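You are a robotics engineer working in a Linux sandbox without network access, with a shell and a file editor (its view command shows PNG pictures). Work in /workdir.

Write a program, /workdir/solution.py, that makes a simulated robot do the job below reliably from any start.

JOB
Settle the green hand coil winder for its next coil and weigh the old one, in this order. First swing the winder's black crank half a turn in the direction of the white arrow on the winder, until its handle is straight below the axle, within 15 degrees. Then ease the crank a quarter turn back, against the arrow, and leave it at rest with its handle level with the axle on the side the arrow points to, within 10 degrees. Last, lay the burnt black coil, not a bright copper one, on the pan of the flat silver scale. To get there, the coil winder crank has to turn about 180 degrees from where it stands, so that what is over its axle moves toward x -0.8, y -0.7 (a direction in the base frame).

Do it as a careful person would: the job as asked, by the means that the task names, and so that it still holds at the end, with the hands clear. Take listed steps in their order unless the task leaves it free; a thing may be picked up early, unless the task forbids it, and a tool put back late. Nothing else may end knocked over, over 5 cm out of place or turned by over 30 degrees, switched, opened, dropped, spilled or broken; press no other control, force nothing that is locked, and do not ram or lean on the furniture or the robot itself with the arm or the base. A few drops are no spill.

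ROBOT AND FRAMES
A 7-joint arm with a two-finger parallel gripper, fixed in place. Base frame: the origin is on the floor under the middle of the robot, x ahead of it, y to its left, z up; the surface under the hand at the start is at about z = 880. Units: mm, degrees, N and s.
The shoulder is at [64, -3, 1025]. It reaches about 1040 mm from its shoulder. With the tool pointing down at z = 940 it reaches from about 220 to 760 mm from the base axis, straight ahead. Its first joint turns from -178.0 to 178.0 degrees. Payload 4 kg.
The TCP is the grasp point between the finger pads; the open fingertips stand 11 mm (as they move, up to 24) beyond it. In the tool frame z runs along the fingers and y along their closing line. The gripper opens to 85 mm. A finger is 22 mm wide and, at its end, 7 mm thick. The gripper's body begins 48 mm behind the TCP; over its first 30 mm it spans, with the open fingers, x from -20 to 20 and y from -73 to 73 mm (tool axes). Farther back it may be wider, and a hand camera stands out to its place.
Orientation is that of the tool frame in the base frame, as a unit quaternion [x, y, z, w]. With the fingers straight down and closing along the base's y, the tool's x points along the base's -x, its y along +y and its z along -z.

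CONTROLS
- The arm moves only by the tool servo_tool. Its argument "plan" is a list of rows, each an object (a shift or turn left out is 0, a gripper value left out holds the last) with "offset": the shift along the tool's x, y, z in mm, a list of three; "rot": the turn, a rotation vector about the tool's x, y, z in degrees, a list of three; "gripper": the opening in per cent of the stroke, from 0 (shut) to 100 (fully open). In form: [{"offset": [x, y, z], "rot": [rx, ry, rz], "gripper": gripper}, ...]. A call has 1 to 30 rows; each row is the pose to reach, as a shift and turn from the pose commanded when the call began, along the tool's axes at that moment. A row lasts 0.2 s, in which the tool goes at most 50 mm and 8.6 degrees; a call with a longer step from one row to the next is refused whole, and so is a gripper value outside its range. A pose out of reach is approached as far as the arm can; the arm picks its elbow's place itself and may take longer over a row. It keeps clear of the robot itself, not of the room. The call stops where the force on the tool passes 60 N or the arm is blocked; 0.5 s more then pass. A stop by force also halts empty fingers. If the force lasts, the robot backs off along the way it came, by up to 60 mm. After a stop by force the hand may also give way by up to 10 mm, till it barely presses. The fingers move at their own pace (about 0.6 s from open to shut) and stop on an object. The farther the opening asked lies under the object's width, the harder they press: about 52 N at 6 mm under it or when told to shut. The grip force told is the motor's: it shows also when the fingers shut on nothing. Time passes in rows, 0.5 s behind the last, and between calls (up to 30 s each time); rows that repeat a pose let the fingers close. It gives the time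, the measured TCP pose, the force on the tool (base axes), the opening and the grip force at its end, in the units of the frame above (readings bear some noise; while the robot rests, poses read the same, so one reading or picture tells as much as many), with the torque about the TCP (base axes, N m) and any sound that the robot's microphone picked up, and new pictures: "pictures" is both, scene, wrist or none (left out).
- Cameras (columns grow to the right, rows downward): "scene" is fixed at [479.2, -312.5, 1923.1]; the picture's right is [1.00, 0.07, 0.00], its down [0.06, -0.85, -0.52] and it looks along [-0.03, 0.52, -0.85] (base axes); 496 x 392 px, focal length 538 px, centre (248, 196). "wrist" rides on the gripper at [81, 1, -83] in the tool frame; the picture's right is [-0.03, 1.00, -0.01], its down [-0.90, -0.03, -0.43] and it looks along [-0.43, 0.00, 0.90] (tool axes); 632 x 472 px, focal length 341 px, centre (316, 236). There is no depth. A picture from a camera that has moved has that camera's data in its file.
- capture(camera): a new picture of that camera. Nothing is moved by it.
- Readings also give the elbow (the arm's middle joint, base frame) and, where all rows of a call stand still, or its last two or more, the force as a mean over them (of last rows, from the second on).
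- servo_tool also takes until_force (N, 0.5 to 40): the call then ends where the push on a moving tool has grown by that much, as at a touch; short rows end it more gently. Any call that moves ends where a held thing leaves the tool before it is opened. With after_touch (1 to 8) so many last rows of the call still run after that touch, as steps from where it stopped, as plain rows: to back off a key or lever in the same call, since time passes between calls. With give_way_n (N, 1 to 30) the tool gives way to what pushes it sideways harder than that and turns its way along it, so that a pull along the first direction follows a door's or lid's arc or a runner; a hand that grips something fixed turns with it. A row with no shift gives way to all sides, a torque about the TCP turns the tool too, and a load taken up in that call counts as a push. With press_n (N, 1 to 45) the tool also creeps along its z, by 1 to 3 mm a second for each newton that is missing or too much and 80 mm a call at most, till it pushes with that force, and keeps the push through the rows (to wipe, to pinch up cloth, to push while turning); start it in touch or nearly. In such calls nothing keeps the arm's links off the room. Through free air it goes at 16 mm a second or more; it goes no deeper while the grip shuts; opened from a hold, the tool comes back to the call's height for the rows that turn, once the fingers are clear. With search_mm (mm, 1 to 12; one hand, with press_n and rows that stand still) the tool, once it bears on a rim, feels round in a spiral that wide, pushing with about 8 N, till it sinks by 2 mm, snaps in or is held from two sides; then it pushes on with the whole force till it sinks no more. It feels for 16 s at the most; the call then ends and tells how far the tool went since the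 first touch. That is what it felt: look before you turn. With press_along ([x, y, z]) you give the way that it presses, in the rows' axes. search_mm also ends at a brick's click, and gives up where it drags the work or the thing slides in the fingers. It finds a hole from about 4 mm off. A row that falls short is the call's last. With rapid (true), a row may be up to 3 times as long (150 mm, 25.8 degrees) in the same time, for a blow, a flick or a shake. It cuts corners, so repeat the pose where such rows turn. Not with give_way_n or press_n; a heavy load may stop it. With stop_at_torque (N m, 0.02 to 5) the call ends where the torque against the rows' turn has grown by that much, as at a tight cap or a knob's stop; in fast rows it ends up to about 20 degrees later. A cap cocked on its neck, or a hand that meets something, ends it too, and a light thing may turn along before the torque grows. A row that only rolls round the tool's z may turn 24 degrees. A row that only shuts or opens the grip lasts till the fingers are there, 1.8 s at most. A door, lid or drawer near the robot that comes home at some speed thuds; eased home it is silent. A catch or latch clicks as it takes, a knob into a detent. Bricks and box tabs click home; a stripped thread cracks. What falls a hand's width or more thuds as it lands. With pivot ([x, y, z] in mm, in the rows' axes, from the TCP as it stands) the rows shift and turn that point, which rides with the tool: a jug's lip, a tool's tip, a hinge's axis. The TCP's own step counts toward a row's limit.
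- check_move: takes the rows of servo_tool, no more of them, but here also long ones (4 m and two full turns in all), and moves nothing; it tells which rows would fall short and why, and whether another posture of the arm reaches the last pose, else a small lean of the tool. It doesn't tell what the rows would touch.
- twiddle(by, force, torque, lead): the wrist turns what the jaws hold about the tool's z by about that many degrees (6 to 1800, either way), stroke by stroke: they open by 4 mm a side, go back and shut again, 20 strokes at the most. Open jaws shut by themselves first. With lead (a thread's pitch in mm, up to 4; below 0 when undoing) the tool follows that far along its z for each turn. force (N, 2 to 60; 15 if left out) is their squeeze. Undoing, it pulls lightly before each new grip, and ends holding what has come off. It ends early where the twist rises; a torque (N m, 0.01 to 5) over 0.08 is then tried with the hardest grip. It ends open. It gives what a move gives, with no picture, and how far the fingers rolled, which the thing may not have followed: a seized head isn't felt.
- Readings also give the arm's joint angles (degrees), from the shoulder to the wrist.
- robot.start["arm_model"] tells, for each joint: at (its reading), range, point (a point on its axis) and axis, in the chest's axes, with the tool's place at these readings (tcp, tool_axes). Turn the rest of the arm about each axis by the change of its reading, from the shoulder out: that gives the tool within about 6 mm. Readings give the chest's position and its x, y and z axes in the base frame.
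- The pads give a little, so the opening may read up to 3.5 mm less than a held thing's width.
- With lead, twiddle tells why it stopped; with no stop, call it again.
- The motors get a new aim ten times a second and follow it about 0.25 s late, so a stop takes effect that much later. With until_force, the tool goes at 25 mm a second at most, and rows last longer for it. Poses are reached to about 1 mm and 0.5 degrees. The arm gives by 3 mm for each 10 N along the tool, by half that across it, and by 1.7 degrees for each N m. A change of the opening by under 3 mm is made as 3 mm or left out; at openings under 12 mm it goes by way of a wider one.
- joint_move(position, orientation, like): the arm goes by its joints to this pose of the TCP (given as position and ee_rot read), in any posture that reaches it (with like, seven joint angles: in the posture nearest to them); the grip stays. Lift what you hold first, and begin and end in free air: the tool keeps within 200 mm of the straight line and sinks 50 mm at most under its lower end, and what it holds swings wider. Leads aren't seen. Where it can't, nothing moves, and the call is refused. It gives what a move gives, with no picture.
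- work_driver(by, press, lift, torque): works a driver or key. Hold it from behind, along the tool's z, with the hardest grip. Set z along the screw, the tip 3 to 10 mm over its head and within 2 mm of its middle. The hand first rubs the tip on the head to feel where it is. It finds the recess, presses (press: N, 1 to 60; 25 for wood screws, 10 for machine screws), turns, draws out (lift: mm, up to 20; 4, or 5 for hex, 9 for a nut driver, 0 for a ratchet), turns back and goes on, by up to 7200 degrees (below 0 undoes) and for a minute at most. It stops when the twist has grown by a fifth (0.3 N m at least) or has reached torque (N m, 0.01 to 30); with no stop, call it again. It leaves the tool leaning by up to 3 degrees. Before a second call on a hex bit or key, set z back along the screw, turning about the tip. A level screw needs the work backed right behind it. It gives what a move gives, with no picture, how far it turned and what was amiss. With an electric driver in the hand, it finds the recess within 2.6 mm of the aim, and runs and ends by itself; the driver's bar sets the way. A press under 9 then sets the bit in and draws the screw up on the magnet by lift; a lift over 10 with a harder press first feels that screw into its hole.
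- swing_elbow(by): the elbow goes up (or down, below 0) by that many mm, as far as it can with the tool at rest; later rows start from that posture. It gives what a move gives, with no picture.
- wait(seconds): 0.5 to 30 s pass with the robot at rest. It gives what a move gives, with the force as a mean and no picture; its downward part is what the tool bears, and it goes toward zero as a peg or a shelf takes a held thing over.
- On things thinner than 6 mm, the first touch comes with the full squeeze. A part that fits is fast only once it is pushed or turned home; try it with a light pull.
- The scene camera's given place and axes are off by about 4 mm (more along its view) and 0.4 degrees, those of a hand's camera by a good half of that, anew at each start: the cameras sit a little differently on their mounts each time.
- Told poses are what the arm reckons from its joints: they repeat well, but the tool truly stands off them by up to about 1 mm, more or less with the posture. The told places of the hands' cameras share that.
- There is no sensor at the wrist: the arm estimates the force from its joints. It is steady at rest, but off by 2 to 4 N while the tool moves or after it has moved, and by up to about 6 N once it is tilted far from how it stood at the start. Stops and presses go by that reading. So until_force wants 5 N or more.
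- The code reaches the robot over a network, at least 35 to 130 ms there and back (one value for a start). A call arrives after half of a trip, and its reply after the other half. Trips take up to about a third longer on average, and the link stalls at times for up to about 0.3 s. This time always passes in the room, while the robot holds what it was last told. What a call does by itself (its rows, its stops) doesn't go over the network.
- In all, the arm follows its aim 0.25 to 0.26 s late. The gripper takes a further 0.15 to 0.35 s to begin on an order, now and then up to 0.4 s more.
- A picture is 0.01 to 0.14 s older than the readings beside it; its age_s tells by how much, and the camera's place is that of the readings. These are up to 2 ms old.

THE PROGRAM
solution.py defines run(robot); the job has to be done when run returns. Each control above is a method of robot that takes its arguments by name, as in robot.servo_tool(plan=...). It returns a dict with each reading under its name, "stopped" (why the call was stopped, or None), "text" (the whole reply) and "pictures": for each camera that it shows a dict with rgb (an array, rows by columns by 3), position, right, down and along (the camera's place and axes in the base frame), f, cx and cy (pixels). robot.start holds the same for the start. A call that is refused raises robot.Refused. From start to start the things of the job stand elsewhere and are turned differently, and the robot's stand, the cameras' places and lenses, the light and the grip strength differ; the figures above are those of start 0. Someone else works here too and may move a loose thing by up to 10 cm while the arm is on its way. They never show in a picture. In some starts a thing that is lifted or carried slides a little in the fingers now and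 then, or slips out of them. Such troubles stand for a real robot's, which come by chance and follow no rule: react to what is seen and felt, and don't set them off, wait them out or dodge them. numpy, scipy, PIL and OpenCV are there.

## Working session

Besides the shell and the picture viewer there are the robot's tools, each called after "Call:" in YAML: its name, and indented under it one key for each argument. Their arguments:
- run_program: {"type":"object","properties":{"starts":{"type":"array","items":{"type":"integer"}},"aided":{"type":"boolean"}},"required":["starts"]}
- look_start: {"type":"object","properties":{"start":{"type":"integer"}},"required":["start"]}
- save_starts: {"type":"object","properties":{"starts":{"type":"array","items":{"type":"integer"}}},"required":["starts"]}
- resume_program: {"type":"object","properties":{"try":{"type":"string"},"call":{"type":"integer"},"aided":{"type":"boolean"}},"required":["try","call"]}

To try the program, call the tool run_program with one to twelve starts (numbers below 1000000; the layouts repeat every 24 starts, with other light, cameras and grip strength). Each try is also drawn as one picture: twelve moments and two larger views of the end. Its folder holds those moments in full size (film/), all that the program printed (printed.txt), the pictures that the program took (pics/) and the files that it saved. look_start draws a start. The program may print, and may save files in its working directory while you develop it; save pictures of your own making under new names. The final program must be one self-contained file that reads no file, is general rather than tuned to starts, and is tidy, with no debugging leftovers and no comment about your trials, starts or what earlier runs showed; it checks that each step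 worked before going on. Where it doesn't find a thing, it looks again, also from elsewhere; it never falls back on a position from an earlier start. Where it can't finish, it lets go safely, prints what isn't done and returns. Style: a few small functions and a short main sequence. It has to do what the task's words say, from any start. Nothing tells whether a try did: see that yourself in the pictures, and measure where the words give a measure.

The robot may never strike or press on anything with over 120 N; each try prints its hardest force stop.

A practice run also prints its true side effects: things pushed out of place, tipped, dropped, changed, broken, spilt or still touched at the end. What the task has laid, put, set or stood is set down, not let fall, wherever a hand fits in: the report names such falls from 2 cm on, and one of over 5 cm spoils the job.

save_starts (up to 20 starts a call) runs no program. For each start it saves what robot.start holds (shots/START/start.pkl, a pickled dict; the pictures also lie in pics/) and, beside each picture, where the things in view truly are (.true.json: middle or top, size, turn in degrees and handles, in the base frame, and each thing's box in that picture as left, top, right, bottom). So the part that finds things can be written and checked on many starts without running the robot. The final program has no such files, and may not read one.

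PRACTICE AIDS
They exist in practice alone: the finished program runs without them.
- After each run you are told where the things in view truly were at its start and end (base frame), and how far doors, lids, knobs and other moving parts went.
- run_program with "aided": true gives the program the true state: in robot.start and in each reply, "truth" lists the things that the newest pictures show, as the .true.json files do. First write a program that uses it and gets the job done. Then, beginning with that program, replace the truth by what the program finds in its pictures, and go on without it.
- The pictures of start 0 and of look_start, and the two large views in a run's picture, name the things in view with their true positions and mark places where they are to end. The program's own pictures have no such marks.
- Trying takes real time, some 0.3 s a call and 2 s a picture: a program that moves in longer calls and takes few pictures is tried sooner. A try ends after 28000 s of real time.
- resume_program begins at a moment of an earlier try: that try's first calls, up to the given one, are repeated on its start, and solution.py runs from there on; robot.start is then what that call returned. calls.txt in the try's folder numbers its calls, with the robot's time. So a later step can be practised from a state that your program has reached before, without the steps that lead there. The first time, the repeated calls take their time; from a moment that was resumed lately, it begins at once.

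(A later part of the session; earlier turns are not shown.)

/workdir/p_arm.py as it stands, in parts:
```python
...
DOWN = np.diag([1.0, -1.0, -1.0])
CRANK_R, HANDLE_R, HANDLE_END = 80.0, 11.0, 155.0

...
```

Call:
run_program:
  starts: [2,9,14]

```text
start 2: the program ran to its end; ended at 86 s after 54 calls; force stops 0; side effects: none; picture: runs/005_start2/film.png
truly, at the start (base frame, mm): coil winder crank middle [376.0, -399.0, 1057.0], turned to 0.0 degrees (shut 0.0, open 360.0); burnt black coil middle [698.0, -439.0, 886.0], turned 126.0 degrees; wire scale pan top [53.0, -795.0, 898.0], turned -145.0 degrees
truly, at the end (base frame, mm): coil winder crank middle [371.0, -395.0, 1050.0], turned to 90.7 degrees (shut 0.0, open 360.0); burnt black coil middle [698.0, -439.0, 886.0], turned 126.0 degrees; wire scale pan top [53.0, -795.0, 898.0], turned -145.0 degrees; winder wire reel middle [574.0, -536.0, 980.0], turned to 90.7 degrees (shut 0.0, open 360.0); tin varnish cup middle [780.0, -228.0, 926.0], turned 50.0 degrees; varnish brush middle [553.0, -158.0, 889.0], turned 179.0 degrees
truly, parts that move: coil winder crank turns from 0 (shut) to 360 (open) degrees: 0 at the start, -0.1 to 179.2 on the way, 90.7 at the end; winder wire reel turns from 0 (shut) to 360 (open) degrees: 0 at the start, -0.1 to 179.2 on the way, 90.7 at the end; wire scale tare button slides from 0 (shut) to 2 (open) mm: -0 at the start, -0 to -0 on the way, -0 at the end; turn counter hand turns from 0 (shut) to 360 (open) degrees: 1.8 at the start, 0.9 to 1.8 on the way, 0.9 at the end
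229.4, -573.4, 970.2] q [-126.7, 48.3, -42.8, 99.1, -57.2, 37.2, 25.2] F [1.4, -1.5, 0.3] M [0.19, 0.05, 0.29] g 21.8 19.7 None
t 60.7 p [186.8, -537.0, 994.1] q [-95.1, 35.6, -10.3, 71.4, -17.7, 73.9, -36.0] F [1.5, 0.7, -0.7] M [0.27, -0.49, -0.01] g 21.8 19.9 None
   err 0.7 0.5 [-89.  35.   0.  72. -24.  75. -31.] 
t 61.9 p [186.3, -537.3, 994.2] q [-95.1, 35.3, -10.3, 71.9, -17.7, 73.2, -35.7] F [0.8, 0.9, 0.6] M [0.04, 0.04, -0.04] g 45.2 0.1 None
t 63.8 p [187.2, -536.9, 994.5] q [-130.9, 41.4, -37.7, 102.4, -57.9, 46.9, 26.2] F [1.7, -0.4, -1.1] M [0.19, -0.16, 0.08] g 45.2 0.0 None
   err 1.2 0.6 [-107.   35.    0.  104.  -76.   66.   37.] 
t 65.4 p [186.8, -537.5, 994.1] q [-131.0, 41.6, -37.6, 102.3, -57.9, 46.9, 26.2] F [2.4, 0.1, -1.5] M [0.17, -0.03, 0.02] g 21.8 20.5 None
t 68.2 p [169.2, -522.2, 1049.4] q [-98.4, 31.8, -13.0, 68.0, -16.2, 81.1, -37.9] F [5.0, 0.2, -0.6] M [0.21, 0.05, -0.33] g 21.8 20.9 None
   err 1.1 0.5 [-91.  31.   0.  68. -23.  83. -33.] 
t 70.6 p [169.1, -522.1, 1049.5] q [-98.3, 31.8, -12.9, 67.8, -16.1, 81.2, -38.0] F [0.6, 1.0, -0.5] M [-0.01, 0.07, 0.07] g 45.2 0.1 None
t 73.0 p [160.9, -516.4, 1189.9] q [-86.1, 25.9, -5.7, 47.5, -4.4, 98.7, -49.6] F [-0.6, 0.9, -1.0] M [0.13, 0.05, 0.02] g 45.2 0.1 None
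   err 1.9 0.5 [-83.  26.   0.  47.  -7. 100. -49.] 
t 74.4 p [160.7, -516.4, 1190.5] q [-86.1, 25.9, -5.7, 47.4, -4.4, 98.8, -49.6] F [-0.4, 1.1, -0.7] M [-0.03, -0.03, 0.05] g 85.3 0.1 None
t 75.5 p [218.9, -549.0, 1225.5] q [-74.9, 33.7, -3.0, 27.1, 2.0, 107.3, -56.2] F [-0.1, -0.2, 0.9] M [-0.01, -0.06, -0.02] g 85.3 0.0 None
   err 0.8 0.2 [-74.  33.   0.  28.   0. 107. -56.] 
t 77.0 p [272.2, -482.4, 1226.0] q [-52.5, 25.8, -0.1, 45.1, 24.9, 101.5, -70.4] F [0.7, 0.1, -0.7] M [-0.12, 0.2, 0.21] g 85.3 0.1 None
   err 1.1 0.5 [-52.  26.   0.  44.  25. 102. -71.] 
HANDLE [150.4 -79.6   0.8] ang 89.5 [array([0.66, 0.47, 0.4 ]), array([0.6 , 0.47, 0.48])]
t 79.8 p [128.8, -671.7, 1198.7] q [-85.8, 43.3, -9.4, 17.6, 8.2, 97.6, -1.4] F [-1.0, 0.7, 1.1] M [-0.14, -0.07, 0.14] g 85.3 0.1 None
   err 1.7 0.3 [-84.  43.   0.  18.  -0.  97.  -0.] 
t 82.5 p [415.5, -529.6, 1200.0] q [-61.0, 36.0, -15.8, 31.6, 11.6, 93.2, -3.9] F [-0.3, 0.2, 0.9] M [0.18, 0.09, 0.04] g 85.3 0.0 None
   err 1.0 0.3 [-56.  35.   0.  32.  -0.  93.  -0.] 
t 85.6 p [629.2, -369.7, 1200.5] q [-37.2, 40.5, -17.5, 24.6, 14.1, 91.6, -3.3] F [0.2, 0.8, -0.7] M [0.11, -0.27, 0.0] g 85.3 0.1 None
   err 1.4 0.1 [-33.  40.   0.  25.   0.  92.  -0.]

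start 9: the program ran to its end; ended at 99 s after 54 calls; force stops 0; side effects: none; picture: runs/005_start9/film.png
truly, at the start (base frame, mm): coil winder crank middle [284.0, 301.0, 1066.0], turned to 0.0 degrees (shut 0.0, open 360.0); burnt black coil middle [650.0, 459.0, 895.0], turned -167.0 degrees; wire scale pan top [414.0, -184.0, 907.0], turned -81.0 degrees; turn counter hand middle [243.0, 203.0, 1103.0], turned to 0.0 degrees (shut 0.0, open 360.0); winder wire reel middle [523.0, 329.0, 989.0], turned to 0.0 degrees (shut 0.0, open 360.0)
truly, at the end (base frame, mm): coil winder crank middle [278.0, 301.0, 1059.0], turned to 89.5 degrees (shut 0.0, open 360.0); burnt black coil middle [650.0, 459.0, 895.0], turned -167.0 degrees; winder wire reel middle [523.0, 329.0, 989.0], turned to 89.5 degrees (shut 0.0, open 360.0); tin varnish cup middle [519.0, 662.0, 935.0], turned 41.0 degrees; varnish brush middle [377.0, 587.0, 898.0], turned 122.0 degrees
truly, parts that move: coil winder crank turns from 0 (shut) to 360 (open) degrees: 0 at the start, 0 to 180.1 on the way, 89.5 at the end; turn counter hand turns from 0 (shut) to 360 (open) degrees: 0 at the start, 0 to 1.8 on the way, 0.9 at the end; winder wire reel turns from 0 (shut) to 360 (open) degrees: 0 at the start, 0 to 180.1 on the way, 89.5 at the end; wire scale tare button slides from 0 (shut) to 2 (open) mm: -0 at the start, -0 to -0 on the way, -0 at the end
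-60.] 
t 67.3 p [289.3, 77.7, 980.4] q [34.0, 5.6, 54.6, 125.5, -30.4, 73.3, -54.1] F [-2.6, -1.5, -0.1] M [0.04, -0.07, -0.14] g 21.4 18.8 None
t 70.2 p [232.9, 76.6, 1004.0] q [24.7, 33.8, 51.6, 113.3, -25.0, 107.5, -60.2] F [0.4, 0.7, 2.1] M [-0.15, -0.28, -0.13] g 21.4 18.4 None
   err 1.3 0.5 [-11.  26.   0. 112. -20.  97. -85.] 
t 71.5 p [231.2, 76.2, 1003.8] q [24.8, 33.8, 51.5, 113.4, -24.7, 107.5, -60.0] F [-2.7, -2.3, 1.0] M [0.05, -0.23, -0.24] g 45.2 0.1 None
t 73.9 p [232.5, 76.1, 1003.3] q [48.5, -24.1, 31.3, 131.8, -1.3, 61.9, -106.3] F [-0.2, -0.7, -0.7] M [0.15, 0.08, 0.05] g 45.2 0.0 None
   err 0.6 0.5 [ -2. -18.   0. 131. -17.  66. -80.] 
t 75.2 p [231.8, 75.7, 1002.8] q [48.4, -24.1, 31.4, 131.9, -1.4, 61.9, -106.2] F [-1.9, -0.8, 0.0] M [0.1, 0.14, 0.06] g 21.4 17.7 None
t 78.0 p [208.9, 75.6, 1059.9] q [44.1, 14.3, 54.3, 110.4, -16.3, 105.9, -78.2] F [-5.2, -1.2, 1.4] M [-0.02, -0.43, -0.53] g 21.4 17.9 None
   err 0.4 0.3 [  0.  11.   0. 109. -14. 102. -92.] 
t 79.5 p [209.4, 75.5, 1060.5] q [43.7, 14.8, 54.1, 110.0, -16.3, 106.4, -77.5] F [-2.8, -2.3, 0.0] M [0.22, -0.22, -0.2] g 45.2 0.2 None
t 82.7 p [209.0, 68.0, 1199.8] q [54.0, -25.2, 21.3, 95.4, 0.6, 103.1, -122.7] F [0.9, -2.2, -0.9] M [0.24, 0.03, -0.02] g 45.2 0.0 None
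   err 0.6 0.5 [  5. -21.   0.  95. -10. 105. -96.] 
t 84.2 p [209.1, 68.1, 1199.6] q [54.0, -25.2, 21.4, 95.4, 0.6, 103.1, -122.7] F [0.5, -2.4, -0.3] M [0.25, -0.01, -0.02] g 85.1 0.0 None
t 85.2 p [263.0, 88.7, 1235.4] q [54.1, -11.8, 21.4, 81.0, 4.6, 110.1, -119.9] F [-0.5, -1.4, 1.2] M [0.29, -0.1, 0.18] g 85.1 0.1 None
   err 0.6 0.1 [  24.  -10.    0.   81.   -0.  110. -112.] 
t 87.4 p [261.1, 172.5, 1234.9] q [60.6, -2.6, -0.9, 77.5, 19.3, 111.1, -146.2] F [1.2, -0.8, 1.6] M [0.12, 0.43, 0.0] g 85.1 0.0 None
   err 1.4 0.4 [  62.   -2.    0.   77.   19.  111. -147.] 
HANDLE [150.  -79.4   1.3] ang 89.1 [array([0.63, 0.45, 0.32]), array([0.56, 0.48, 0.47])]
t 91.0 p [316.0, -110.4, 1209.2] q [75.3, -37.6, 33.0, 95.1, 39.8, 105.4, -55.2] F [0.5, -0.8, 0.0] M [0.06, 0.08, 0.07] g 85.1 0.1 None
   err 1.7 0.1 [-24. -18.   0.  94.  -0.  84.   0.] 
t 93.8 p [404.9, 170.3, 1210.8] q [110.7, -17.3, 60.2, 85.2, 22.6, 84.4, -21.3] F [-0.6, -0.5, -0.2] M [0.06, -0.16, 0.08] g 85.1 0.0 None
   err 1.2 0.2 [26. -4.  0. 84.  0. 80. -0.] 
t 98.3 p [512.3, 449.4, 1209.1] q [52.3, 36.8, 27.1, 28.4, -19.8, 97.2, 6.0] F [0.4, 0.7, 1.9] M [-0.15, 0.17, 0.04] g 85.1 0.1 None
   err 0.8 0.4 [45. 36.  0. 28.  0. 96. -0.]

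start 14: the program ran to its end; ended at 84 s after 54 calls; force stops 0; side effects: none; picture: runs/005_start14/film.png
truly, at the start (base frame, mm): coil winder crank middle [550.0, 101.0, 1050.0], turned to 0.0 degrees (shut 0.0, open 360.0); burnt black coil middle [870.0, -130.0, 879.0], turned -169.0 degrees; wire scale pan top [309.0, -358.0, 892.0], turned -144.0 degrees; turn counter hand middle [453.0, 59.0, 1087.0], turned to 0.0 degrees (shut 0.0, open 360.0)
truly, at the end (base frame, mm): coil winder crank middle [546.0, 106.0, 1044.0], turned to 90.0 degrees (shut 0.0, open 360.0); burnt black coil middle [870.0, -130.0, 879.0], turned -169.0 degrees; wire scale pan top [309.0, -358.0, 892.0], turned -144.0 degrees; winder wire reel middle [743.0, -44.0, 974.0], turned to 90.0 degrees (shut 0.0, open 360.0); varnish brush middle [740.0, 276.0, 882.0], turned 71.0 degrees; tin varnish cup middle [976.0, 191.0, 919.0], turned -7.0 degrees
truly, parts that move: coil winder crank turns from 0 (shut) to 360 (open) degrees: 0 at the start, -1 to 178.9 on the way, 90 at the end; turn counter hand turns from 0 (shut) to 360 (open) degrees: 0 at the start, 0 to 1.8 on the way, 0.9 at the end; winder wire reel turns from 0 (shut) to 360 (open) degrees: 0 at the start, -1 to 178.9 on the way, 90 at the end; wire scale tare button slides from 0 (shut) to 2 (open) mm: -0 at the start, -0 to -0 on the way, -0 at the end
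97.7, -63.5, 961.0] q [-11.3, 5.6, 13.0, 120.4, -20.1, 48.9, -95.4] F [0.5, -1.8, -1.3] M [0.06, 0.2, 0.09] g 21.6 16.1 None
t 58.0 p [355.4, -24.6, 985.6] q [-19.8, 27.9, 14.1, 99.8, -26.7, 93.9, -95.4] F [3.3, 5.1, -4.9] M [-0.2, 0.29, 0.19] g 21.6 23.0 None
   err 1.6 0.3 [ -29.   28.    0.   99.  -23.   91. -101.] 
t 59.6 p [355.3, -24.6, 985.7] q [-19.8, 27.9, 14.0, 99.8, -26.7, 93.9, -95.4] F [1.2, 1.5, -3.0] M [-0.09, 0.35, 0.26] g 45.2 0.0 None
t 61.5 p [356.4, -27.4, 984.4] q [-8.0, -3.3, 10.6, 124.3, -15.8, 52.0, -104.2] F [-1.7, -0.3, -0.5] M [-0.15, -0.03, 0.01] g 45.2 0.0 None
   err 1.6 0.3 [ -18.   -3.    0.  124.  -16.   52. -104.] 
t 62.7 p [356.2, -27.0, 984.4] q [-7.9, -3.2, 10.3, 124.0, -15.2, 52.3, -105.1] F [-1.1, -1.8, -0.9] M [0.19, 0.17, 0.03] g 21.6 16.7 None
t 65.5 p [337.3, -9.9, 1041.1] q [-17.4, 21.1, 16.1, 99.1, -26.6, 100.7, -99.1] F [-2.2, 5.5, -1.6] M [-0.38, 0.23, 0.37] g 21.3 22.8 None
   err 1.6 0.2 [ -29.   21.    0.   98.  -24.   98. -105.] 
t 67.3 p [337.4, -9.9, 1041.1] q [-17.4, 21.1, 16.1, 99.1, -26.6, 100.7, -99.1] F [1.4, 1.9, -1.8] M [-0.18, 0.32, 0.38] g 45.2 0.1 None
t 70.5 p [334.0, -17.7, 1181.1] q [-4.4, -9.5, 7.3, 91.1, -7.4, 93.0, -121.4] F [0.5, -1.3, -0.7] M [0.0, 0.35, 0.07] g 45.2 0.1 None
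   err 1.5 0.2 [ -13.   -9.    0.   91.   -9.   93. -120.] 
t 71.7 p [333.9, -17.7, 1181.0] q [-4.4, -9.5, 7.3, 91.1, -7.4, 93.0, -121.4] F [0.2, -1.3, -0.5] M [0.0, 0.31, 0.06] g 85.3 0.0 None
t 72.6 p [387.6, -39.2, 1215.1] q [-2.5, 3.4, 4.9, 71.9, -0.2, 104.7, -125.1] F [-1.1, -0.3, -0.4] M [-0.15, 0.01, -0.03] g 85.3 0.2 None
   err 1.0 0.2 [  -7.    4.    0.   72.   -0.  105. -126.] 
t 74.7 p [444.5, 23.6, 1216.1] q [14.4, 14.5, -2.5, 60.9, 17.7, 110.3, -146.4] F [-0.1, -2.1, 1.9] M [0.18, 0.16, -0.24] g 85.3 0.1 None
   err 0.5 0.1 [  16.   14.    0.   61.   17.  110. -146.] 
HANDLE [149.9 -79.8   0.5] ang 89.7 [array([0.61, 0.46, 0.34]), array([0.59, 0.51, 0.48])]
t 78.1 p [254.4, -203.1, 1190.3] q [11.0, -25.3, 28.4, 98.8, 21.3, 85.6, -27.3] F [0.1, -2.1, 0.3] M [0.15, 0.25, -0.05] g 85.3 0.0 None
   err 1.3 0.3 [-46. -19.   0.  98.   0.  81.  -0.] 
t 80.6 p [543.8, -90.3, 1192.2] q [19.1, 11.2, 39.3, 72.6, -10.0, 78.8, 8.1] F [0.8, -1.8, -0.1] M [0.09, 0.38, 0.12] g 85.3 0.1 None
   err 2.1 0.0 [-10.  10.   0.  72.   0.  78.   0.] 
t 83.5 p [738.4, 41.0, 1191.0] q [9.0, 42.8, 29.7, 20.9, -24.9, 96.6, 5.1] F [3.1, -2.3, -0.5] M [0.02, 0.5, 0.11] g 85.3 0.0 None
   err 1.8 0.4 [ 3. 42.  0. 21.  0. 95.  0.]
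```

```bash
cd /workdir; grep -h "WINDER\|HANDLE" runs/005_start*/printed.txt; sed -i 's/80.0, 11.0, 155.0/80.0, 11.0, 150.0/' p_arm.py; cat > p_dbg.py <<'E'
import builtins
def print(*a):
    with open('log.txt','a') as f: builtins.print(*a,file=f)
E
cat p_dbg.py p_base.py p_arm.py p_main.py > solution.py
```

```text
WINDER [ 483.4   29.4 1041. ] -132.3566163195443
HANDLE [149.3   2.   73.9] ang -1.6 [array([0.41, 0.5 , 0.  ]), array([0.2 , 0.23, 0.31])]
HANDLE [150.2  -1.4 -80.2] ang 179.0 [array([0.43, 0.48, 0.34]), array([0.41, 0.5 , 0.47])]
HANDLE [149.9 -79.8   0.5] ang 89.7 [array([0.61, 0.46, 0.34]), array([0.59, 0.51, 0.48])]
WINDER [ 311.1 -475.9 1050.2] -129.71293065972267
HANDLE [150.8   0.7  75.3] ang -0.5 [array([0.58, 0.57, 0.  ]), array([0.27, 0.32, 0.35])]
HANDLE [151.7  -0.4 -79.7] ang 179.7 [array([0.39, 0.5 , 0.4 ]), array([0.57, 0.53, 0.49])]
HANDLE [150.4 -79.6   0.8] ang 89.5 [array([0.66, 0.47, 0.4 ]), array([0.6 , 0.47, 0.48])]
WINDER [ 284.9  204.5 1059.9] -88.3301588457857
HANDLE [150.3   0.8  79.5] ang -0.6 [array([0.49, 0.56, 0.45]), array([0.13, 0.09, 0.45])]
HANDLE [150.6  -0.3 -80.2] ang 179.8 [array([0.48, 0.49, 0.38]), array([0.44, 0.55, 0.49])]
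HANDLE [150.  -79.4   1.3] ang 89.1 [array([0.63, 0.45, 0.32]), array([0.56, 0.48, 0.47])]
```

Call:
run_program:
  starts: [0,1,3,4,5,6,7,8,10,11,12]
  aided: true

```text
start 0: the program ran to its end; ended at 95 s after 54 calls; force stops 0; side effects: none; picture: runs/006_start0/film.png
truly, at the start (base frame, mm): coil winder crank middle [271.0, 377.0, 1056.0], turned to 0.0 degrees (shut 0.0, open 360.0); burnt black coil middle [541.0, 696.0, 885.0], turned 120.0 degrees; wire scale pan top [699.0, 72.0, 897.0], turned -67.0 degrees; turn counter hand middle [303.0, 275.0, 1093.0], turned to 0.0 degrees (shut 0.0, open 360.0); winder wire reel middle [436.0, 552.0, 980.0], turned to 0.0 degrees (shut 0.0, open 360.0)
truly, at the end (base frame, mm): coil winder crank middle [266.0, 373.0, 1050.0], turned to 89.6 degrees (shut 0.0, open 360.0); burnt black coil middle [541.0, 696.0, 885.0], turned 120.0 degrees; wire scale pan top [699.0, 72.0, 897.0], turned -67.0 degrees; winder wire reel middle [436.0, 552.0, 980.0], turned to 89.6 degrees (shut 0.0, open 360.0); varnish brush middle [214.0, 596.0, 888.0], turned -104.0 degrees; tin varnish cup middle [271.0, 840.0, 925.0], turned 76.0 degrees
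truly, parts that move: coil winder crank turns from 0 (shut) to 360 (open) degrees: 0 at the start, 0 to 177.6 on the way, 89.6 at the end; turn counter hand turns from 0 (shut) to 360 (open) degrees: 0 at the start, 0 to 0 on the way, 0 at the end; winder wire reel turns from 0 (shut) to 360 (open) degrees: 0 at the start, 0 to 177.6 on the way, 89.6 at the end; wire scale tare button slides from 0 (shut) to 2 (open) mm: -0 at the start, -0 to -0 on the way, -0 at the end

start 1: the program ran to its end; ended at 84 s after 54 calls; force stops 0; side effects: none; picture: runs/006_start1/film.png
truly, at the start (base frame, mm): coil winder crank middle [346.0, -272.0, 1047.0], turned to 0.0 degrees (shut 0.0, open 360.0); burnt black coil middle [728.0, -455.0, 876.0], turned 0.0 degrees; wire scale pan top [55.0, -568.0, 889.0], turned -151.0 degrees; turn counter hand middle [242.0, -298.0, 1084.0], turned to 0.0 degrees (shut 0.0, open 360.0); wire scale tare button middle [-43.0, -503.0, 890.0], slid to -0.0 (shut 0.0, open 2.0); wire scale middle [46.0, -552.0, 880.0], turned -151.0 degrees
truly, at the end (base frame, mm): coil winder crank middle [342.0, -267.0, 1041.0], turned to 86.3 degrees (shut 0.0, open 360.0); burnt black coil middle [728.0, -455.0, 876.0], turned 0.0 degrees; wire scale pan top [55.0, -568.0, 889.0], turned -151.0 degrees; winder wire reel middle [512.0, -446.0, 971.0], turned to 86.3 degrees (shut 0.0, open 360.0); varnish brush middle [558.0, -103.0, 879.0], turned 125.0 degrees; tin varnish cup middle [790.0, -117.0, 916.0], turned -10.0 degrees
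truly, parts that move: coil winder crank turns from 0 (shut) to 360 (open) degrees: 0 at the start, -0.2 to 179.7 on the way, 86.3 at the end; turn counter hand turns from 0 (shut) to 360 (open) degrees: 0 at the start, 0 to 0 on the way, 0 at the end; wire scale tare button slides from 0 (shut) to 2 (open) mm: -0 at the start, -0 to -0 on the way, -0 at the end; winder wire reel turns from 0 (shut) to 360 (open) degrees: 0 at the start, -0.2 to 179.7 on the way, 86.3 at the end

start 3: the program ran to its end; ended at 102 s after 54 calls; force stops 0; side effects: none; picture: runs/006_start3/film.png
truly, at the start (base frame, mm): coil winder crank middle [362.0, 279.0, 1050.0], turned to 0.0 degrees (shut 0.0, open 360.0); burnt black coil middle [731.0, 360.0, 879.0], turned 155.0 degrees; wire scale pan top [498.0, -224.0, 892.0], turned -100.0 degrees; turn counter hand middle [325.0, 179.0, 1087.0], turned to 0.0 degrees (shut 0.0, open 360.0)
truly, at the end (base frame, mm): coil winder crank middle [356.0, 279.0, 1044.0], turned to 89.1 degrees (shut 0.0, open 360.0); burnt black coil middle [731.0, 360.0, 879.0], turned 155.0 degrees; wire scale pan top [498.0, -224.0, 892.0], turned -100.0 degrees; winder wire reel middle [600.0, 316.0, 974.0], turned to 89.1 degrees (shut 0.0, open 360.0); spanner middle [810.0, 494.0, 1413.0], turned 171.0 degrees; tin varnish cup middle [615.0, 601.0, 919.0], turned 117.0 degrees; varnish brush middle [426.0, 587.0, 882.0], turned -177.0 degrees
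truly, parts that move: coil winder crank turns from 0 (shut) to 360 (open) degrees: 0 at the start, 0 to 178.7 on the way, 89.1 at the end; turn counter hand turns from 0 (shut) to 360 (open) degrees: 0 at the start, 0 to 1.8 on the way, 0.9 at the end; winder wire reel turns from 0 (shut) to 360 (open) degrees: 0 at the start, 0 to 178.7 on the way, 89.1 at the end; wire scale tare button slides from 0 (shut) to 2 (open) mm: -0 at the start, -0 to -0 on the way, -0 at the end

start 4: the program ran to its end; ended at 97 s after 54 calls; force stops 0; side effects: none; picture: runs/006_start4/film.png
truly, at the start (base frame, mm): coil winder crank middle [534.0, 364.0, 1054.0], turned to 0.0 degrees (shut 0.0, open 360.0); burnt black coil middle [888.0, 747.0, 883.0], turned 115.0 degrees; wire scale pan top [618.0, -43.0, 895.0], turned -77.0 degrees; turn counter hand middle [499.0, 263.0, 1091.0], turned to 0.0 degrees (shut 0.0, open 360.0); wire scale tare button middle [530.0, -120.0, 897.0], slid to -0.0 (shut 0.0, open 2.0); wire scale middle [601.0, -47.0, 886.0], turned -77.0 degrees
truly, at the end (base frame, mm): coil winder crank middle [527.0, 363.0, 1047.0], turned to 90.6 degrees (shut 0.0, open 360.0); burnt black coil middle [888.0, 747.0, 883.0], turned 115.0 degrees; wire scale pan top [618.0, -43.0, 895.0], turned -77.0 degrees; winder wire reel middle [771.0, 408.0, 978.0], turned to 90.6 degrees (shut 0.0, open 360.0); varnish brush middle [516.0, 645.0, 886.0], turned 178.0 degrees
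truly, parts that move: coil winder crank turns from 0 (shut) to 360 (open) degrees: 0 at the start, 0 to 177.6 on the way, 90.6 at the end; turn counter hand turns from 0 (shut) to 360 (open) degrees: 0 at the start, 0 to 1.8 on the way, 0.9 at the end; wire scale tare button slides from 0 (shut) to 2 (open) mm: -0 at the start, -0 to -0 on the way, -0 at the end; winder wire reel turns from 0 (shut) to 360 (open) degrees: 0 at the start, 0 to 177.6 on the way, 90.6 at the end

start 5: the program ran to its end; ended at 83 s after 54 calls; force stops 0; side effects: none; picture: runs/006_start5/film.png
truly, at the start (base frame, mm): coil winder crank middle [336.0, -286.0, 1054.0], turned to 0.0 degrees (shut 0.0, open 360.0); burnt black coil middle [717.0, -407.0, 883.0], turned -75.0 degrees; wire scale pan top [48.0, -637.0, 895.0], turned -131.0 degrees; turn counter hand middle [236.0, -325.0, 1090.0], turned to 0.0 degrees (shut 0.0, open 360.0)
truly, at the end (base frame, mm): coil winder crank middle [331.0, -282.0, 1047.0], turned to 90.3 degrees (shut 0.0, open 360.0); burnt black coil middle [717.0, -407.0, 883.0], turned -75.0 degrees; wire scale pan top [48.0, -637.0, 895.0], turned -131.0 degrees; winder wire reel middle [521.0, -441.0, 977.0], turned to 90.3 degrees (shut 0.0, open 360.0); tin varnish cup middle [797.0, -168.0, 922.0], turned 19.0 degrees; varnish brush middle [614.0, -79.0, 885.0], turned 131.0 degrees
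truly, parts that move: coil winder crank turns from 0 (shut) to 360 (open) degrees: 0 at the start, 0 to 179.2 on the way, 90.3 at the end; turn counter hand turns from 0 (shut) to 360 (open) degrees: 0 at the start, 0 to 0 on the way, 0 at the end; winder wire reel turns from 0 (shut) to 360 (open) degrees: 0 at the start, 0 to 179.2 on the way, 90.3 at the end; wire scale tare button slides from 0 (shut) to 2 (open) mm: -0 at the start, -0 to -0 on the way, -0 at the end

start 6: the program ran to its end; ended at 83 s after 54 calls; force stops 0; side effects: none; picture: runs/006_start6/film.png
truly, at the start (base frame, mm): coil winder crank middle [498.0, -232.0, 1058.0], turned to 0.0 degrees (shut 0.0, open 360.0); burnt black coil middle [829.0, -209.0, 887.0], turned -170.0 degrees; wire scale pan top [240.0, -558.0, 899.0], turned -129.0 degrees; turn counter hand middle [399.0, -273.0, 1095.0], turned to 0.0 degrees (shut 0.0, open 360.0)
truly, at the end (base frame, mm): coil winder crank middle [494.0, -228.0, 1051.0], turned to 94.9 degrees (shut 0.0, open 360.0); burnt black coil middle [829.0, -209.0, 887.0], turned -170.0 degrees; wire scale pan top [240.0, -558.0, 899.0], turned -129.0 degrees; winder wire reel middle [687.0, -382.0, 981.0], turned to 94.9 degrees (shut 0.0, open 360.0); tin varnish cup middle [933.0, -103.0, 926.0], turned 39.0 degrees; varnish brush middle [792.0, 49.0, 890.0], turned 102.0 degrees
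truly, parts that move: coil winder crank turns from 0 (shut) to 360 (open) degrees: 0 at the start, 0 to 173.4 on the way, 94.9 at the end; turn counter hand turns from 0 (shut) to 360 (open) degrees: 0 at the start, 0 to 0 on the way, 0 at the end; winder wire reel turns from 0 (shut) to 360 (open) degrees: 0 at the start, 0 to 173.4 on the way, 94.9 at the end; wire scale tare button slides from 0 (shut) to 2 (open) mm: -0 at the start, -0 to -0 on the way, -0 at the end

start 7: the program ran to its end; ended at 92 s after 54 calls; force stops 0; side effects: none; picture: runs/006_start7/film.png
truly, at the start (base frame, mm): coil winder crank middle [461.0, 12.0, 1062.0], turned to 0.0 degrees (shut 0.0, open 360.0); burnt black coil middle [866.0, 133.0, 891.0], turned -50.0 degrees; wire scale pan top [560.0, -489.0, 903.0], turned -87.0 degrees; turn counter hand middle [416.0, -85.0, 1099.0], turned to 0.0 degrees (shut 0.0, open 360.0); varnish brush middle [543.0, 233.0, 894.0], turned -155.0 degrees; winder wire reel middle [701.0, 31.0, 985.0], turned to 0.0 degrees (shut 0.0, open 360.0)
truly, at the end (base frame, mm): coil winder crank middle [454.0, 12.0, 1055.0], turned to 91.8 degrees (shut 0.0, open 360.0); burnt black coil middle [866.0, 133.0, 891.0], turned -50.0 degrees; wire scale pan top [560.0, -489.0, 903.0], turned -87.0 degrees; winder wire reel middle [701.0, 31.0, 985.0], turned to 91.8 degrees (shut 0.0, open 360.0); varnish brush middle [543.0, 233.0, 894.0], turned -155.0 degrees; tin varnish cup middle [695.0, 386.0, 931.0], turned 41.0 degrees
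truly, parts that move: coil winder crank turns from 0 (shut) to 360 (open) degrees: 0 at the start, 0 to 177.4 on the way, 91.8 at the end; turn counter hand turns from 0 (shut) to 360 (open) degrees: 0 at the start, 0 to 1.8 on the way, 0.9 at the end; winder wire reel turns from 0 (shut) to 360 (open) degrees: 0 at the start, 0 to 177.4 on the way, 91.8 at the end; wire scale tare button slides from 0 (shut) to 2 (open) mm: -0 at the start, -0 to -0 on the way, -0 at the end

start 8: the program ran to its end; ended at 85 s after 54 calls; force stops 0; side effects: none; picture: runs/006_start8/film.png
truly, at the start (base frame, mm): coil winder crank middle [390.0, -230.0, 1055.0], turned to 0.0 degrees (shut 0.0, open 360.0); burnt black coil middle [770.0, -340.0, 884.0], turned 143.0 degrees; wire scale pan top [126.0, -541.0, 896.0], turned -130.0 degrees; wire scale tare button middle [11.0, -516.0, 898.0], slid to -0.0 (shut 0.0, open 2.0); wire scale middle [112.0, -529.0, 887.0], turned -130.0 degrees
truly, at the end (base frame, mm): coil winder crank middle [385.0, -225.0, 1048.0], turned to 90.9 degrees (shut 0.0, open 360.0); burnt black coil middle [770.0, -340.0, 884.0], turned 143.0 degrees; wire scale pan top [126.0, -541.0, 896.0], turned -130.0 degrees; winder wire reel middle [572.0, -388.0, 978.0], turned to 90.9 degrees (shut 0.0, open 360.0); varnish brush middle [648.0, -64.0, 887.0], turned 150.0 degrees; tin varnish cup middle [816.0, -12.0, 924.0], turned 9.0 degrees
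truly, parts that move: coil winder crank turns from 0 (shut) to 360 (open) degrees: 0 at the start, -0.1 to 180.1 on the way, 90.9 at the end; wire scale tare button slides from 0 (shut) to 2 (open) mm: -0 at the start, -0 to -0 on the way, -0 at the end; winder wire reel turns from 0 (shut) to 360 (open) degrees: 0 at the start, -0.1 to 180.1 on the way, 90.9 at the end; turn counter hand turns from 0 (shut) to 360 (open) degrees: 0 at the start, 0 to 1.8 on the way, 0.9 at the end

start 10: the program ran to its end; ended at 98 s after 54 calls; force stops 0; side effects: none; picture: runs/006_start10/film.png
truly, at the start (base frame, mm): coil winder crank middle [437.0, 249.0, 1061.0], turned to 0.0 degrees (shut 0.0, open 360.0); burnt black coil middle [856.0, 482.0, 890.0], turned 50.0 degrees; wire scale pan top [612.0, -247.0, 903.0], turned -99.0 degrees; turn counter hand middle [402.0, 148.0, 1098.0], turned to 0.0 degrees (shut 0.0, open 360.0); winder wire reel middle [674.0, 291.0, 985.0], turned to 0.0 degrees (shut 0.0, open 360.0)
truly, at the end (base frame, mm): coil winder crank middle [430.0, 248.0, 1055.0], turned to 90.0 degrees (shut 0.0, open 360.0); burnt black coil middle [856.0, 482.0, 890.0], turned 50.0 degrees; wire scale pan top [612.0, -247.0, 903.0], turned -99.0 degrees; winder wire reel middle [674.0, 291.0, 985.0], turned to 90.0 degrees (shut 0.0, open 360.0); varnish brush middle [456.0, 558.0, 893.0], turned 120.0 degrees; tin varnish cup middle [685.0, 656.0, 930.0], turned 77.0 degrees
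truly, parts that move: coil winder crank turns from 0 (shut) to 360 (open) degrees: 0 at the start, -0.2 to 178.7 on the way, 90 at the end; turn counter hand turns from 0 (shut) to 360 (open) degrees: 0 at the start, 0 to 1.8 on the way, 0.9 at the end; winder wire reel turns from 0 (shut) to 360 (open) degrees: 0 at the start, -0.2 to 178.7 on the way, 90 at the end; wire scale tare button slides from 0 (shut) to 2 (open) mm: -0 at the start, -0 to -0 on the way, -0 at the end

start 11: the program ran to its end; ended at 110 s after 54 calls; force stops 0; side effects: none; picture: runs/006_start11/film.png
truly, at the start (base frame, mm): coil winder crank middle [546.0, 3.0, 1053.0], turned to 0.0 degrees (shut 0.0, open 360.0); burnt black coil middle [594.0, 169.0, 882.0], turned -102.0 degrees; wire scale pan top [575.0, -412.0, 894.0], turned -100.0 degrees; wire scale tare button middle [463.0, -447.0, 895.0], slid to -0.0 (shut 0.0, open 2.0)
truly, at the end (base frame, mm): coil winder crank middle [540.0, 4.0, 1047.0], turned to 87.9 degrees (shut 0.0, open 360.0); burnt black coil middle [594.0, 169.0, 882.0], turned -102.0 degrees; wire scale pan top [575.0, -412.0, 894.0], turned -100.0 degrees; winder wire reel middle [787.0, 13.0, 976.0], turned to 87.9 degrees (shut 0.0, open 360.0); varnish brush middle [546.0, 289.0, 885.0], turned -179.0 degrees; tin varnish cup middle [732.0, 434.0, 921.0], turned 64.0 degrees
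truly, parts that move: coil winder crank turns from 0 (shut) to 360 (open) degrees: 0 at the start, -1.2 to 181.7 on the way, 87.9 at the end; wire scale tare button slides from 0 (shut) to 2 (open) mm: -0 at the start, -0 to -0 on the way, -0 at the end; winder wire reel turns from 0 (shut) to 360 (open) degrees: 0 at the start, -1.2 to 181.7 on the way, 87.9 at the end; turn counter hand turns from 0 (shut) to 360 (open) degrees: 0 at the start, 0 to 1.8 on the way, 0.9 at the end

start 12: the program ran to its end; ended at 82 s after 54 calls; force stops 0; side effects: none; picture: runs/006_start12/film.png
truly, at the start (base frame, mm): coil winder crank middle [523.0, 75.0, 1058.0], turned to 0.0 degrees (shut 0.0, open 360.0); burnt black coil middle [770.0, 275.0, 887.0], turned 17.0 degrees; wire scale pan top [581.0, -422.0, 900.0], turned -83.0 degrees
truly, at the end (base frame, mm): coil winder crank middle [517.0, 75.0, 1053.0], turned to 81.0 degrees (shut 0.0, open 360.0); burnt black coil middle [770.0, 275.0, 887.0], turned 17.0 degrees; wire scale pan top [581.0, -422.0, 900.0], turned -83.0 degrees; winder wire reel middle [760.0, 120.0, 982.0], turned to 81.0 degrees (shut 0.0, open 360.0); tin varnish cup middle [590.0, 486.0, 927.0], turned 112.0 degrees; varnish brush middle [487.0, 275.0, 890.0], turned -169.0 degrees
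truly, parts that move: coil winder crank turns from 0 (shut) to 360 (open) degrees: 0 at the start, -1.9 to 182.6 on the way, 81 at the end; winder wire reel turns from 0 (shut) to 360 (open) degrees: 0 at the start, -1.9 to 182.6 on the way, 81 at the end; turn counter hand turns from 0 (shut) to 360 (open) degrees: 0 at the start, 0 to 1.8 on the way, 1.8 at the end; wire scale tare button slides from 0 (shut) to 2 (open) mm: -0 at the start, -0 to -0 on the way, -0 at the end
```

Call:
run_program:
  starts: [13,15,16,17,18,19,20,21,22,23]
  aided: true

```text
start 13: the program ran to its end; ended at 97 s after 54 calls; force stops 0; side effects: none; picture: runs/007_start13/film.png
truly, at the start (base frame, mm): coil winder crank middle [219.0, 319.0, 1055.0], turned to 0.0 degrees (shut 0.0, open 360.0); burnt black coil middle [373.0, 742.0, 884.0], turned -133.0 degrees; wire scale pan top [670.0, 45.0, 897.0], turned -60.0 degrees; turn counter hand middle [251.0, 217.0, 1092.0], turned to 0.0 degrees (shut 0.0, open 360.0); winder wire reel middle [383.0, 496.0, 979.0], turned to 0.0 degrees (shut 0.0, open 360.0)
truly, at the end (base frame, mm): coil winder crank middle [214.0, 315.0, 1049.0], turned to 89.5 degrees (shut 0.0, open 360.0); burnt black coil middle [373.0, 742.0, 884.0], turned -133.0 degrees; wire scale pan top [670.0, 45.0, 897.0], turned -60.0 degrees; winder wire reel middle [383.0, 496.0, 979.0], turned to 89.5 degrees (shut 0.0, open 360.0); spanner middle [436.0, 765.0, 1418.0], turned -151.0 degrees; tin varnish cup middle [142.0, 757.0, 924.0], turned 176.0 degrees; varnish brush middle [106.0, 611.0, 887.0], turned 166.0 degrees
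truly, parts that move: coil winder crank turns from 0 (shut) to 360 (open) degrees: 0 at the start, -0.9 to 181.3 on the way, 89.5 at the end; turn counter hand turns from 0 (shut) to 360 (open) degrees: 0 at the start, 0 to 0 on the way, 0 at the end; winder wire reel turns from 0 (shut) to 360 (open) degrees: 0 at the start, -0.9 to 181.3 on the way, 89.5 at the end; wire scale tare button slides from 0 (shut) to 2 (open) mm: -0 at the start, -0 to -0 on the way, -0 at the end

start 15: the program crashed; ended at 0 s after 1 calls; force stops 0; side effects: none; picture: runs/007_start15/film.png
truly, at the start (base frame, mm): coil winder crank middle [142.0, 412.0, 1055.0], turned to 0.0 degrees (shut 0.0, open 360.0); burnt black coil middle [272.0, 758.0, 884.0], turned 76.0 degrees; wire scale pan top [505.0, 62.0, 897.0], turned -45.0 degrees; wire scale middle [492.0, 49.0, 888.0], turned -45.0 degrees
truly, at the end (base frame, mm): coil winder crank middle [142.0, 412.0, 1055.0], turned to 0.0 degrees (shut 0.0, open 360.0); burnt black coil middle [272.0, 758.0, 884.0], turned 76.0 degrees; wire scale pan top [505.0, 62.0, 897.0], turned -45.0 degrees; wire scale middle [492.0, 49.0, 888.0], turned -45.0 degrees
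truly, parts that move: coil winder crank turns from 0 (shut) to 360 (open) degrees: 0 at the start, 0 to 0 on the way, 0 at the end
Traceback (most recent call last):
  File "solution.py", line 290, in run
    arm.jump(*crank_views(winder)[0])
    ~~~~~~~~^^^^^^^^^^^^^^^^^^^^^^^^^
  File "solution.py", line 175, in jump
    self.note(self.robot.joint_move(position=p.tolist(), orientation=Rotation.from_matrix(R).as_quat().tolist(),
              ~~~~~~~~~~~~~~~~~~~~~^^^^^^^^^^^^^^^^^^^^^^^^^^^^^^^^^^^^^^^^^^^^^^^^^^^^^^^^^^^^^^^^^^^^^^^^^^^^^
Refused: it found no way there; nothing moved

start 16: the program ran to its end; ended at 84 s after 54 calls; force stops 0; side effects: none; picture: runs/007_start16/film.png
truly, at the start (base frame, mm): coil winder crank middle [393.0, 204.0, 1061.0], turned to 0.0 degrees (shut 0.0, open 360.0); burnt black coil middle [737.0, 355.0, 890.0], turned 153.0 degrees; wire scale pan top [522.0, -293.0, 903.0], turned -98.0 degrees; turn counter hand middle [354.0, 104.0, 1098.0], turned to 0.0 degrees (shut 0.0, open 360.0); wire scale tare button middle [411.0, -334.0, 904.0], slid to -0.0 (shut 0.0, open 2.0); wire scale middle [504.0, -291.0, 894.0], turned -98.0 degrees
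truly, at the end (base frame, mm): coil winder crank middle [386.0, 204.0, 1056.0], turned to 84.2 degrees (shut 0.0, open 360.0); burnt black coil middle [737.0, 355.0, 890.0], turned 153.0 degrees; winder wire reel middle [631.0, 237.0, 985.0], turned to 84.2 degrees (shut 0.0, open 360.0); tin varnish cup middle [623.0, 627.0, 930.0], turned 84.0 degrees; varnish brush middle [404.0, 514.0, 893.0], turned 155.0 degrees
truly, parts that move: coil winder crank turns from 0 (shut) to 360 (open) degrees: 0 at the start, -0.8 to 180.5 on the way, 84.2 at the end; turn counter hand turns from 0 (shut) to 360 (open) degrees: 0 at the start, 0 to 1.8 on the way, 0.8 at the end; wire scale tare button slides from 0 (shut) to 2 (open) mm: -0 at the start, -0 to -0 on the way, -0 at the end; winder wire reel turns from 0 (shut) to 360 (open) degrees: 0 at the start, -0.8 to 180.5 on the way, 84.2 at the end

start 17: the program ran to its end; ended at 108 s after 54 calls; force stops 0; side effects: none; picture: runs/007_start17/film.png
truly, at the start (base frame, mm): coil winder crank middle [351.0, -258.0, 1056.0], turned to 0.0 degrees (shut 0.0, open 360.0); burnt black coil middle [695.0, -286.0, 885.0], turned 98.0 degrees; wire scale pan top [136.0, -723.0, 897.0], turned -140.0 degrees; turn counter hand middle [256.0, -307.0, 1093.0], turned to 0.0 degrees (shut 0.0, open 360.0); winder wire reel middle [551.0, -393.0, 980.0], turned to 0.0 degrees (shut 0.0, open 360.0); varnish brush middle [566.0, -162.0, 888.0], turned 173.0 degrees
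truly, at the end (base frame, mm): coil winder crank middle [346.0, -254.0, 1049.0], turned to 93.0 degrees (shut 0.0, open 360.0); burnt black coil middle [695.0, -286.0, 885.0], turned 98.0 degrees; wire scale pan top [136.0, -723.0, 897.0], turned -140.0 degrees; winder wire reel middle [551.0, -393.0, 980.0], turned to 93.0 degrees (shut 0.0, open 360.0); varnish brush middle [566.0, -162.0, 888.0], turned 173.0 degrees; tin varnish cup middle [800.0, -107.0, 925.0], turned 97.0 degrees
truly, parts that move: coil winder crank turns from 0 (shut) to 360 (open) degrees: 0 at the start, -0.4 to 178.1 on the way, 93 at the end; turn counter hand turns from 0 (shut) to 360 (open) degrees: 0 at the start, 0 to 1.8 on the way, 0.9 at the end; winder wire reel turns from 0 (shut) to 360 (open) degrees: 0 at the start, -0.4 to 178.1 on the way, 93 at the end; wire scale tare button slides from 0 (shut) to 2 (open) mm: -0 at the start, -0 to -0 on the way, -0 at the end

start 18: the program ran to its end; ended at 99 s after 54 calls; force stops 0; side effects: none; picture: runs/007_start18/film.png
truly, at the start (base frame, mm): coil winder crank middle [330.0, 258.0, 1065.0], turned to 0.0 degrees (shut 0.0, open 360.0); burnt black coil middle [726.0, 375.0, 894.0], turned -113.0 degrees; wire scale pan top [313.0, -151.0, 907.0], turned -115.0 degrees; turn counter hand middle [276.0, 167.0, 1102.0], turned to 0.0 degrees (shut 0.0, open 360.0); winder wire reel middle [571.0, 252.0, 989.0], turned to 0.0 degrees (shut 0.0, open 360.0); wire scale middle [297.0, -144.0, 898.0], turned -115.0 degrees
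truly, at the end (base frame, mm): coil winder crank middle [324.0, 259.0, 1059.0], turned to 89.0 degrees (shut 0.0, open 360.0); burnt black coil middle [726.0, 375.0, 894.0], turned -113.0 degrees; wire scale pan top [313.0, -151.0, 907.0], turned -115.0 degrees; winder wire reel middle [571.0, 252.0, 989.0], turned to 89.0 degrees (shut 0.0, open 360.0); varnish brush middle [418.0, 562.0, 897.0], turned 108.0 degrees; tin varnish cup middle [619.0, 676.0, 934.0], turned 142.0 degrees
truly, parts that move: coil winder crank turns from 0 (shut) to 360 (open) degrees: 0 at the start, 0 to 176.9 on the way, 89 at the end; turn counter hand turns from 0 (shut) to 360 (open) degrees: 0 at the start, 0 to 1.8 on the way, 0.9 at the end; winder wire reel turns from 0 (shut) to 360 (open) degrees: 0 at the start, 0 to 176.9 on the way, 89 at the end; wire scale tare button slides from 0 (shut) to 2 (open) mm: -0 at the start, -0 to -0 on the way, -0 at the end

start 19: the program ran to its end; ended at 93 s after 54 calls; force stops 0; side effects: none; picture: runs/007_start19/film.png
truly, at the start (base frame, mm): coil winder crank middle [325.0, 637.0, 1052.0], turned to 0.0 degrees (shut 0.0, open 360.0); burnt black coil middle [186.0, 736.0, 881.0], turned -10.0 degrees; wire scale pan top [685.0, 413.0, 894.0], turned -39.0 degrees
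truly, at the end (base frame, mm): coil winder crank middle [321.0, 632.0, 1046.0], turned to 90.0 degrees (shut 0.0, open 360.0); burnt black coil middle [186.0, 736.0, 881.0], turned -10.0 degrees; wire scale pan top [685.0, 413.0, 894.0], turned -39.0 degrees; winder wire reel middle [460.0, 836.0, 976.0], turned to 90.0 degrees (shut 0.0, open 360.0); varnish brush middle [72.0, 892.0, 884.0], turned 167.0 degrees
truly, parts that move: coil winder crank turns from 0 (shut) to 360 (open) degrees: 0 at the start, 0 to 180.2 on the way, 90 at the end; winder wire reel turns from 0 (shut) to 360 (open) degrees: 0 at the start, 0 to 180.2 on the way, 90 at the end; turn counter hand turns from 0 (shut) to 360 (open) degrees: 0 at the start, 0 to 1.8 on the way, 0.9 at the end; wire scale tare button slides from 0 (shut) to 2 (open) mm: -0 at the start, -0 to -0 on the way, -0 at the end

start 20: the program ran to its end; ended at 90 s after 54 calls; force stops 0; side effects: none; picture: runs/007_start20/film.png
truly, at the start (base frame, mm): coil winder crank middle [367.0, -250.0, 1057.0], turned to 0.0 degrees (shut 0.0, open 360.0); burnt black coil middle [725.0, -381.0, 886.0], turned 3.0 degrees; wire scale pan top [83.0, -696.0, 898.0], turned -129.0 degrees; turn counter hand middle [264.0, -279.0, 1094.0], turned to 0.0 degrees (shut 0.0, open 360.0); winder wire reel middle [537.0, -421.0, 980.0], turned to 0.0 degrees (shut 0.0, open 360.0); varnish brush middle [569.0, -144.0, 889.0], turned 117.0 degrees
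truly, at the end (base frame, mm): coil winder crank middle [363.0, -245.0, 1050.0], turned to 91.2 degrees (shut 0.0, open 360.0); burnt black coil middle [725.0, -381.0, 886.0], turned 3.0 degrees; wire scale pan top [83.0, -696.0, 898.0], turned -129.0 degrees; winder wire reel middle [537.0, -421.0, 980.0], turned to 91.2 degrees (shut 0.0, open 360.0); spanner middle [804.0, -486.0, 1419.0], turned 117.0 degrees; tin varnish cup middle [806.0, -253.0, 925.0], turned 51.0 degrees; varnish brush middle [569.0, -144.0, 889.0], turned 117.0 degrees
truly, parts that move: coil winder crank turns from 0 (shut) to 360 (open) degrees: 0 at the start, 0 to 179.2 on the way, 91.2 at the end; turn counter hand turns from 0 (shut) to 360 (open) degrees: 0 at the start, 0 to 1.8 on the way, 0.9 at the end; winder wire reel turns from 0 (shut) to 360 (open) degrees: 0 at the start, 0 to 179.2 on the way, 91.2 at the end; wire scale tare button slides from 0 (shut) to 2 (open) mm: -0 at the start, -0 to -0 on the way, -0 at the end

start 21: the program ran to its end; ended at 95 s after 54 calls; force stops 0; side effects: none; picture: runs/007_start21/film.png
truly, at the start (base frame, mm): coil winder crank middle [214.0, 390.0, 1061.0], turned to 0.0 degrees (shut 0.0, open 360.0); burnt black coil middle [282.0, 727.0, 890.0], turned 165.0 degrees; wire scale pan top [626.0, 57.0, 903.0], turned -56.0 degrees; winder wire reel middle [362.0, 581.0, 985.0], turned to 0.0 degrees (shut 0.0, open 360.0)
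truly, at the end (base frame, mm): coil winder crank middle [209.0, 386.0, 1054.0], turned to 92.6 degrees (shut 0.0, open 360.0); burnt black coil middle [282.0, 727.0, 890.0], turned 165.0 degrees; wire scale pan top [626.0, 57.0, 903.0], turned -56.0 degrees; winder wire reel middle [362.0, 581.0, 985.0], turned to 92.6 degrees (shut 0.0, open 360.0); tin varnish cup middle [77.0, 722.0, 930.0], turned -163.0 degrees; varnish brush middle [-6.0, 538.0, 893.0], turned -108.0 degrees
truly, parts that move: coil winder crank turns from 0 (shut) to 360 (open) degrees: 0 at the start, 0 to 179.4 on the way, 92.6 at the end; winder wire reel turns from 0 (shut) to 360 (open) degrees: 0 at the start, 0 to 179.4 on the way, 92.6 at the end; wire scale tare button slides from 0 (shut) to 2 (open) mm: -0 at the start, -0 to -0 on the way, -0 at the end

start 22: the program ran to its end; ended at 87 s after 54 calls; force stops 0; side effects: none; picture: runs/007_start22/film.png
truly, at the start (base frame, mm): coil winder crank middle [476.0, 208.0, 1057.0], turned to 0.0 degrees (shut 0.0, open 360.0); burnt black coil middle [867.0, 521.0, 886.0], turned -21.0 degrees; wire scale pan top [618.0, -287.0, 899.0], turned -67.0 degrees; wire scale tare button middle [544.0, -379.0, 900.0], slid to -0.0 (shut 0.0, open 2.0); wire scale middle [601.0, -294.0, 890.0], turned -67.0 degrees
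truly, at the end (base frame, mm): coil winder crank middle [470.0, 208.0, 1051.0], turned to 91.1 degrees (shut 0.0, open 360.0); burnt black coil middle [867.0, 521.0, 886.0], turned -21.0 degrees; wire scale pan top [618.0, -287.0, 899.0], turned -67.0 degrees; winder wire reel middle [713.0, 253.0, 981.0], turned to 91.1 degrees (shut 0.0, open 360.0); varnish brush middle [511.0, 433.0, 889.0], turned -141.0 degrees; tin varnish cup middle [646.0, 630.0, 926.0], turned 57.0 degrees
truly, parts that move: coil winder crank turns from 0 (shut) to 360 (open) degrees: 0 at the start, -0.1 to 180.3 on the way, 91.1 at the end; wire scale tare button slides from 0 (shut) to 2 (open) mm: -0 at the start, -0 to -0 on the way, -0 at the end; winder wire reel turns from 0 (shut) to 360 (open) degrees: 0 at the start, -0.1 to 180.3 on the way, 91.1 at the end; turn counter hand turns from 0 (shut) to 360 (open) degrees: 0 at the start, 0 to 1.8 on the way, 0.9 at the end

start 23: the program ran to its end; ended at 84 s after 54 calls; force stops 0; side effects: none; picture: runs/007_start23/film.png
truly, at the start (base frame, mm): coil winder crank middle [647.0, 67.0, 1057.0], turned to 0.0 degrees (shut 0.0, open 360.0); burnt black coil middle [790.0, 244.0, 886.0], turned -98.0 degrees; wire scale pan top [695.0, -418.0, 898.0], turned -90.0 degrees; turn counter hand middle [612.0, -34.0, 1094.0], turned to 0.0 degrees (shut 0.0, open 360.0)
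truly, at the end (base frame, mm): coil winder crank middle [641.0, 66.0, 1050.0], turned to 92.0 degrees (shut 0.0, open 360.0); burnt black coil middle [790.0, 244.0, 886.0], turned -98.0 degrees; wire scale pan top [695.0, -418.0, 898.0], turned -90.0 degrees; winder wire reel middle [885.0, 110.0, 980.0], turned to 92.0 degrees (shut 0.0, open 360.0); tin varnish cup middle [720.0, 402.0, 925.0], turned 66.0 degrees; varnish brush middle [557.0, 260.0, 889.0], turned 146.0 degrees
truly, parts that move: coil winder crank turns from 0 (shut) to 360 (open) degrees: 0 at the start, 0 to 178.4 on the way, 92 at the end; turn counter hand turns from 0 (shut) to 360 (open) degrees: 0 at the start, 0 to 1.8 on the way, 0.9 at the end; winder wire reel turns from 0 (shut) to 360 (open) degrees: 0 at the start, 0 to 178.4 on the way, 92 at the end; wire scale tare button slides from 0 (shut) to 2 (open) mm: -0 at the start, -0 to -0 on the way, -0 at the end
```

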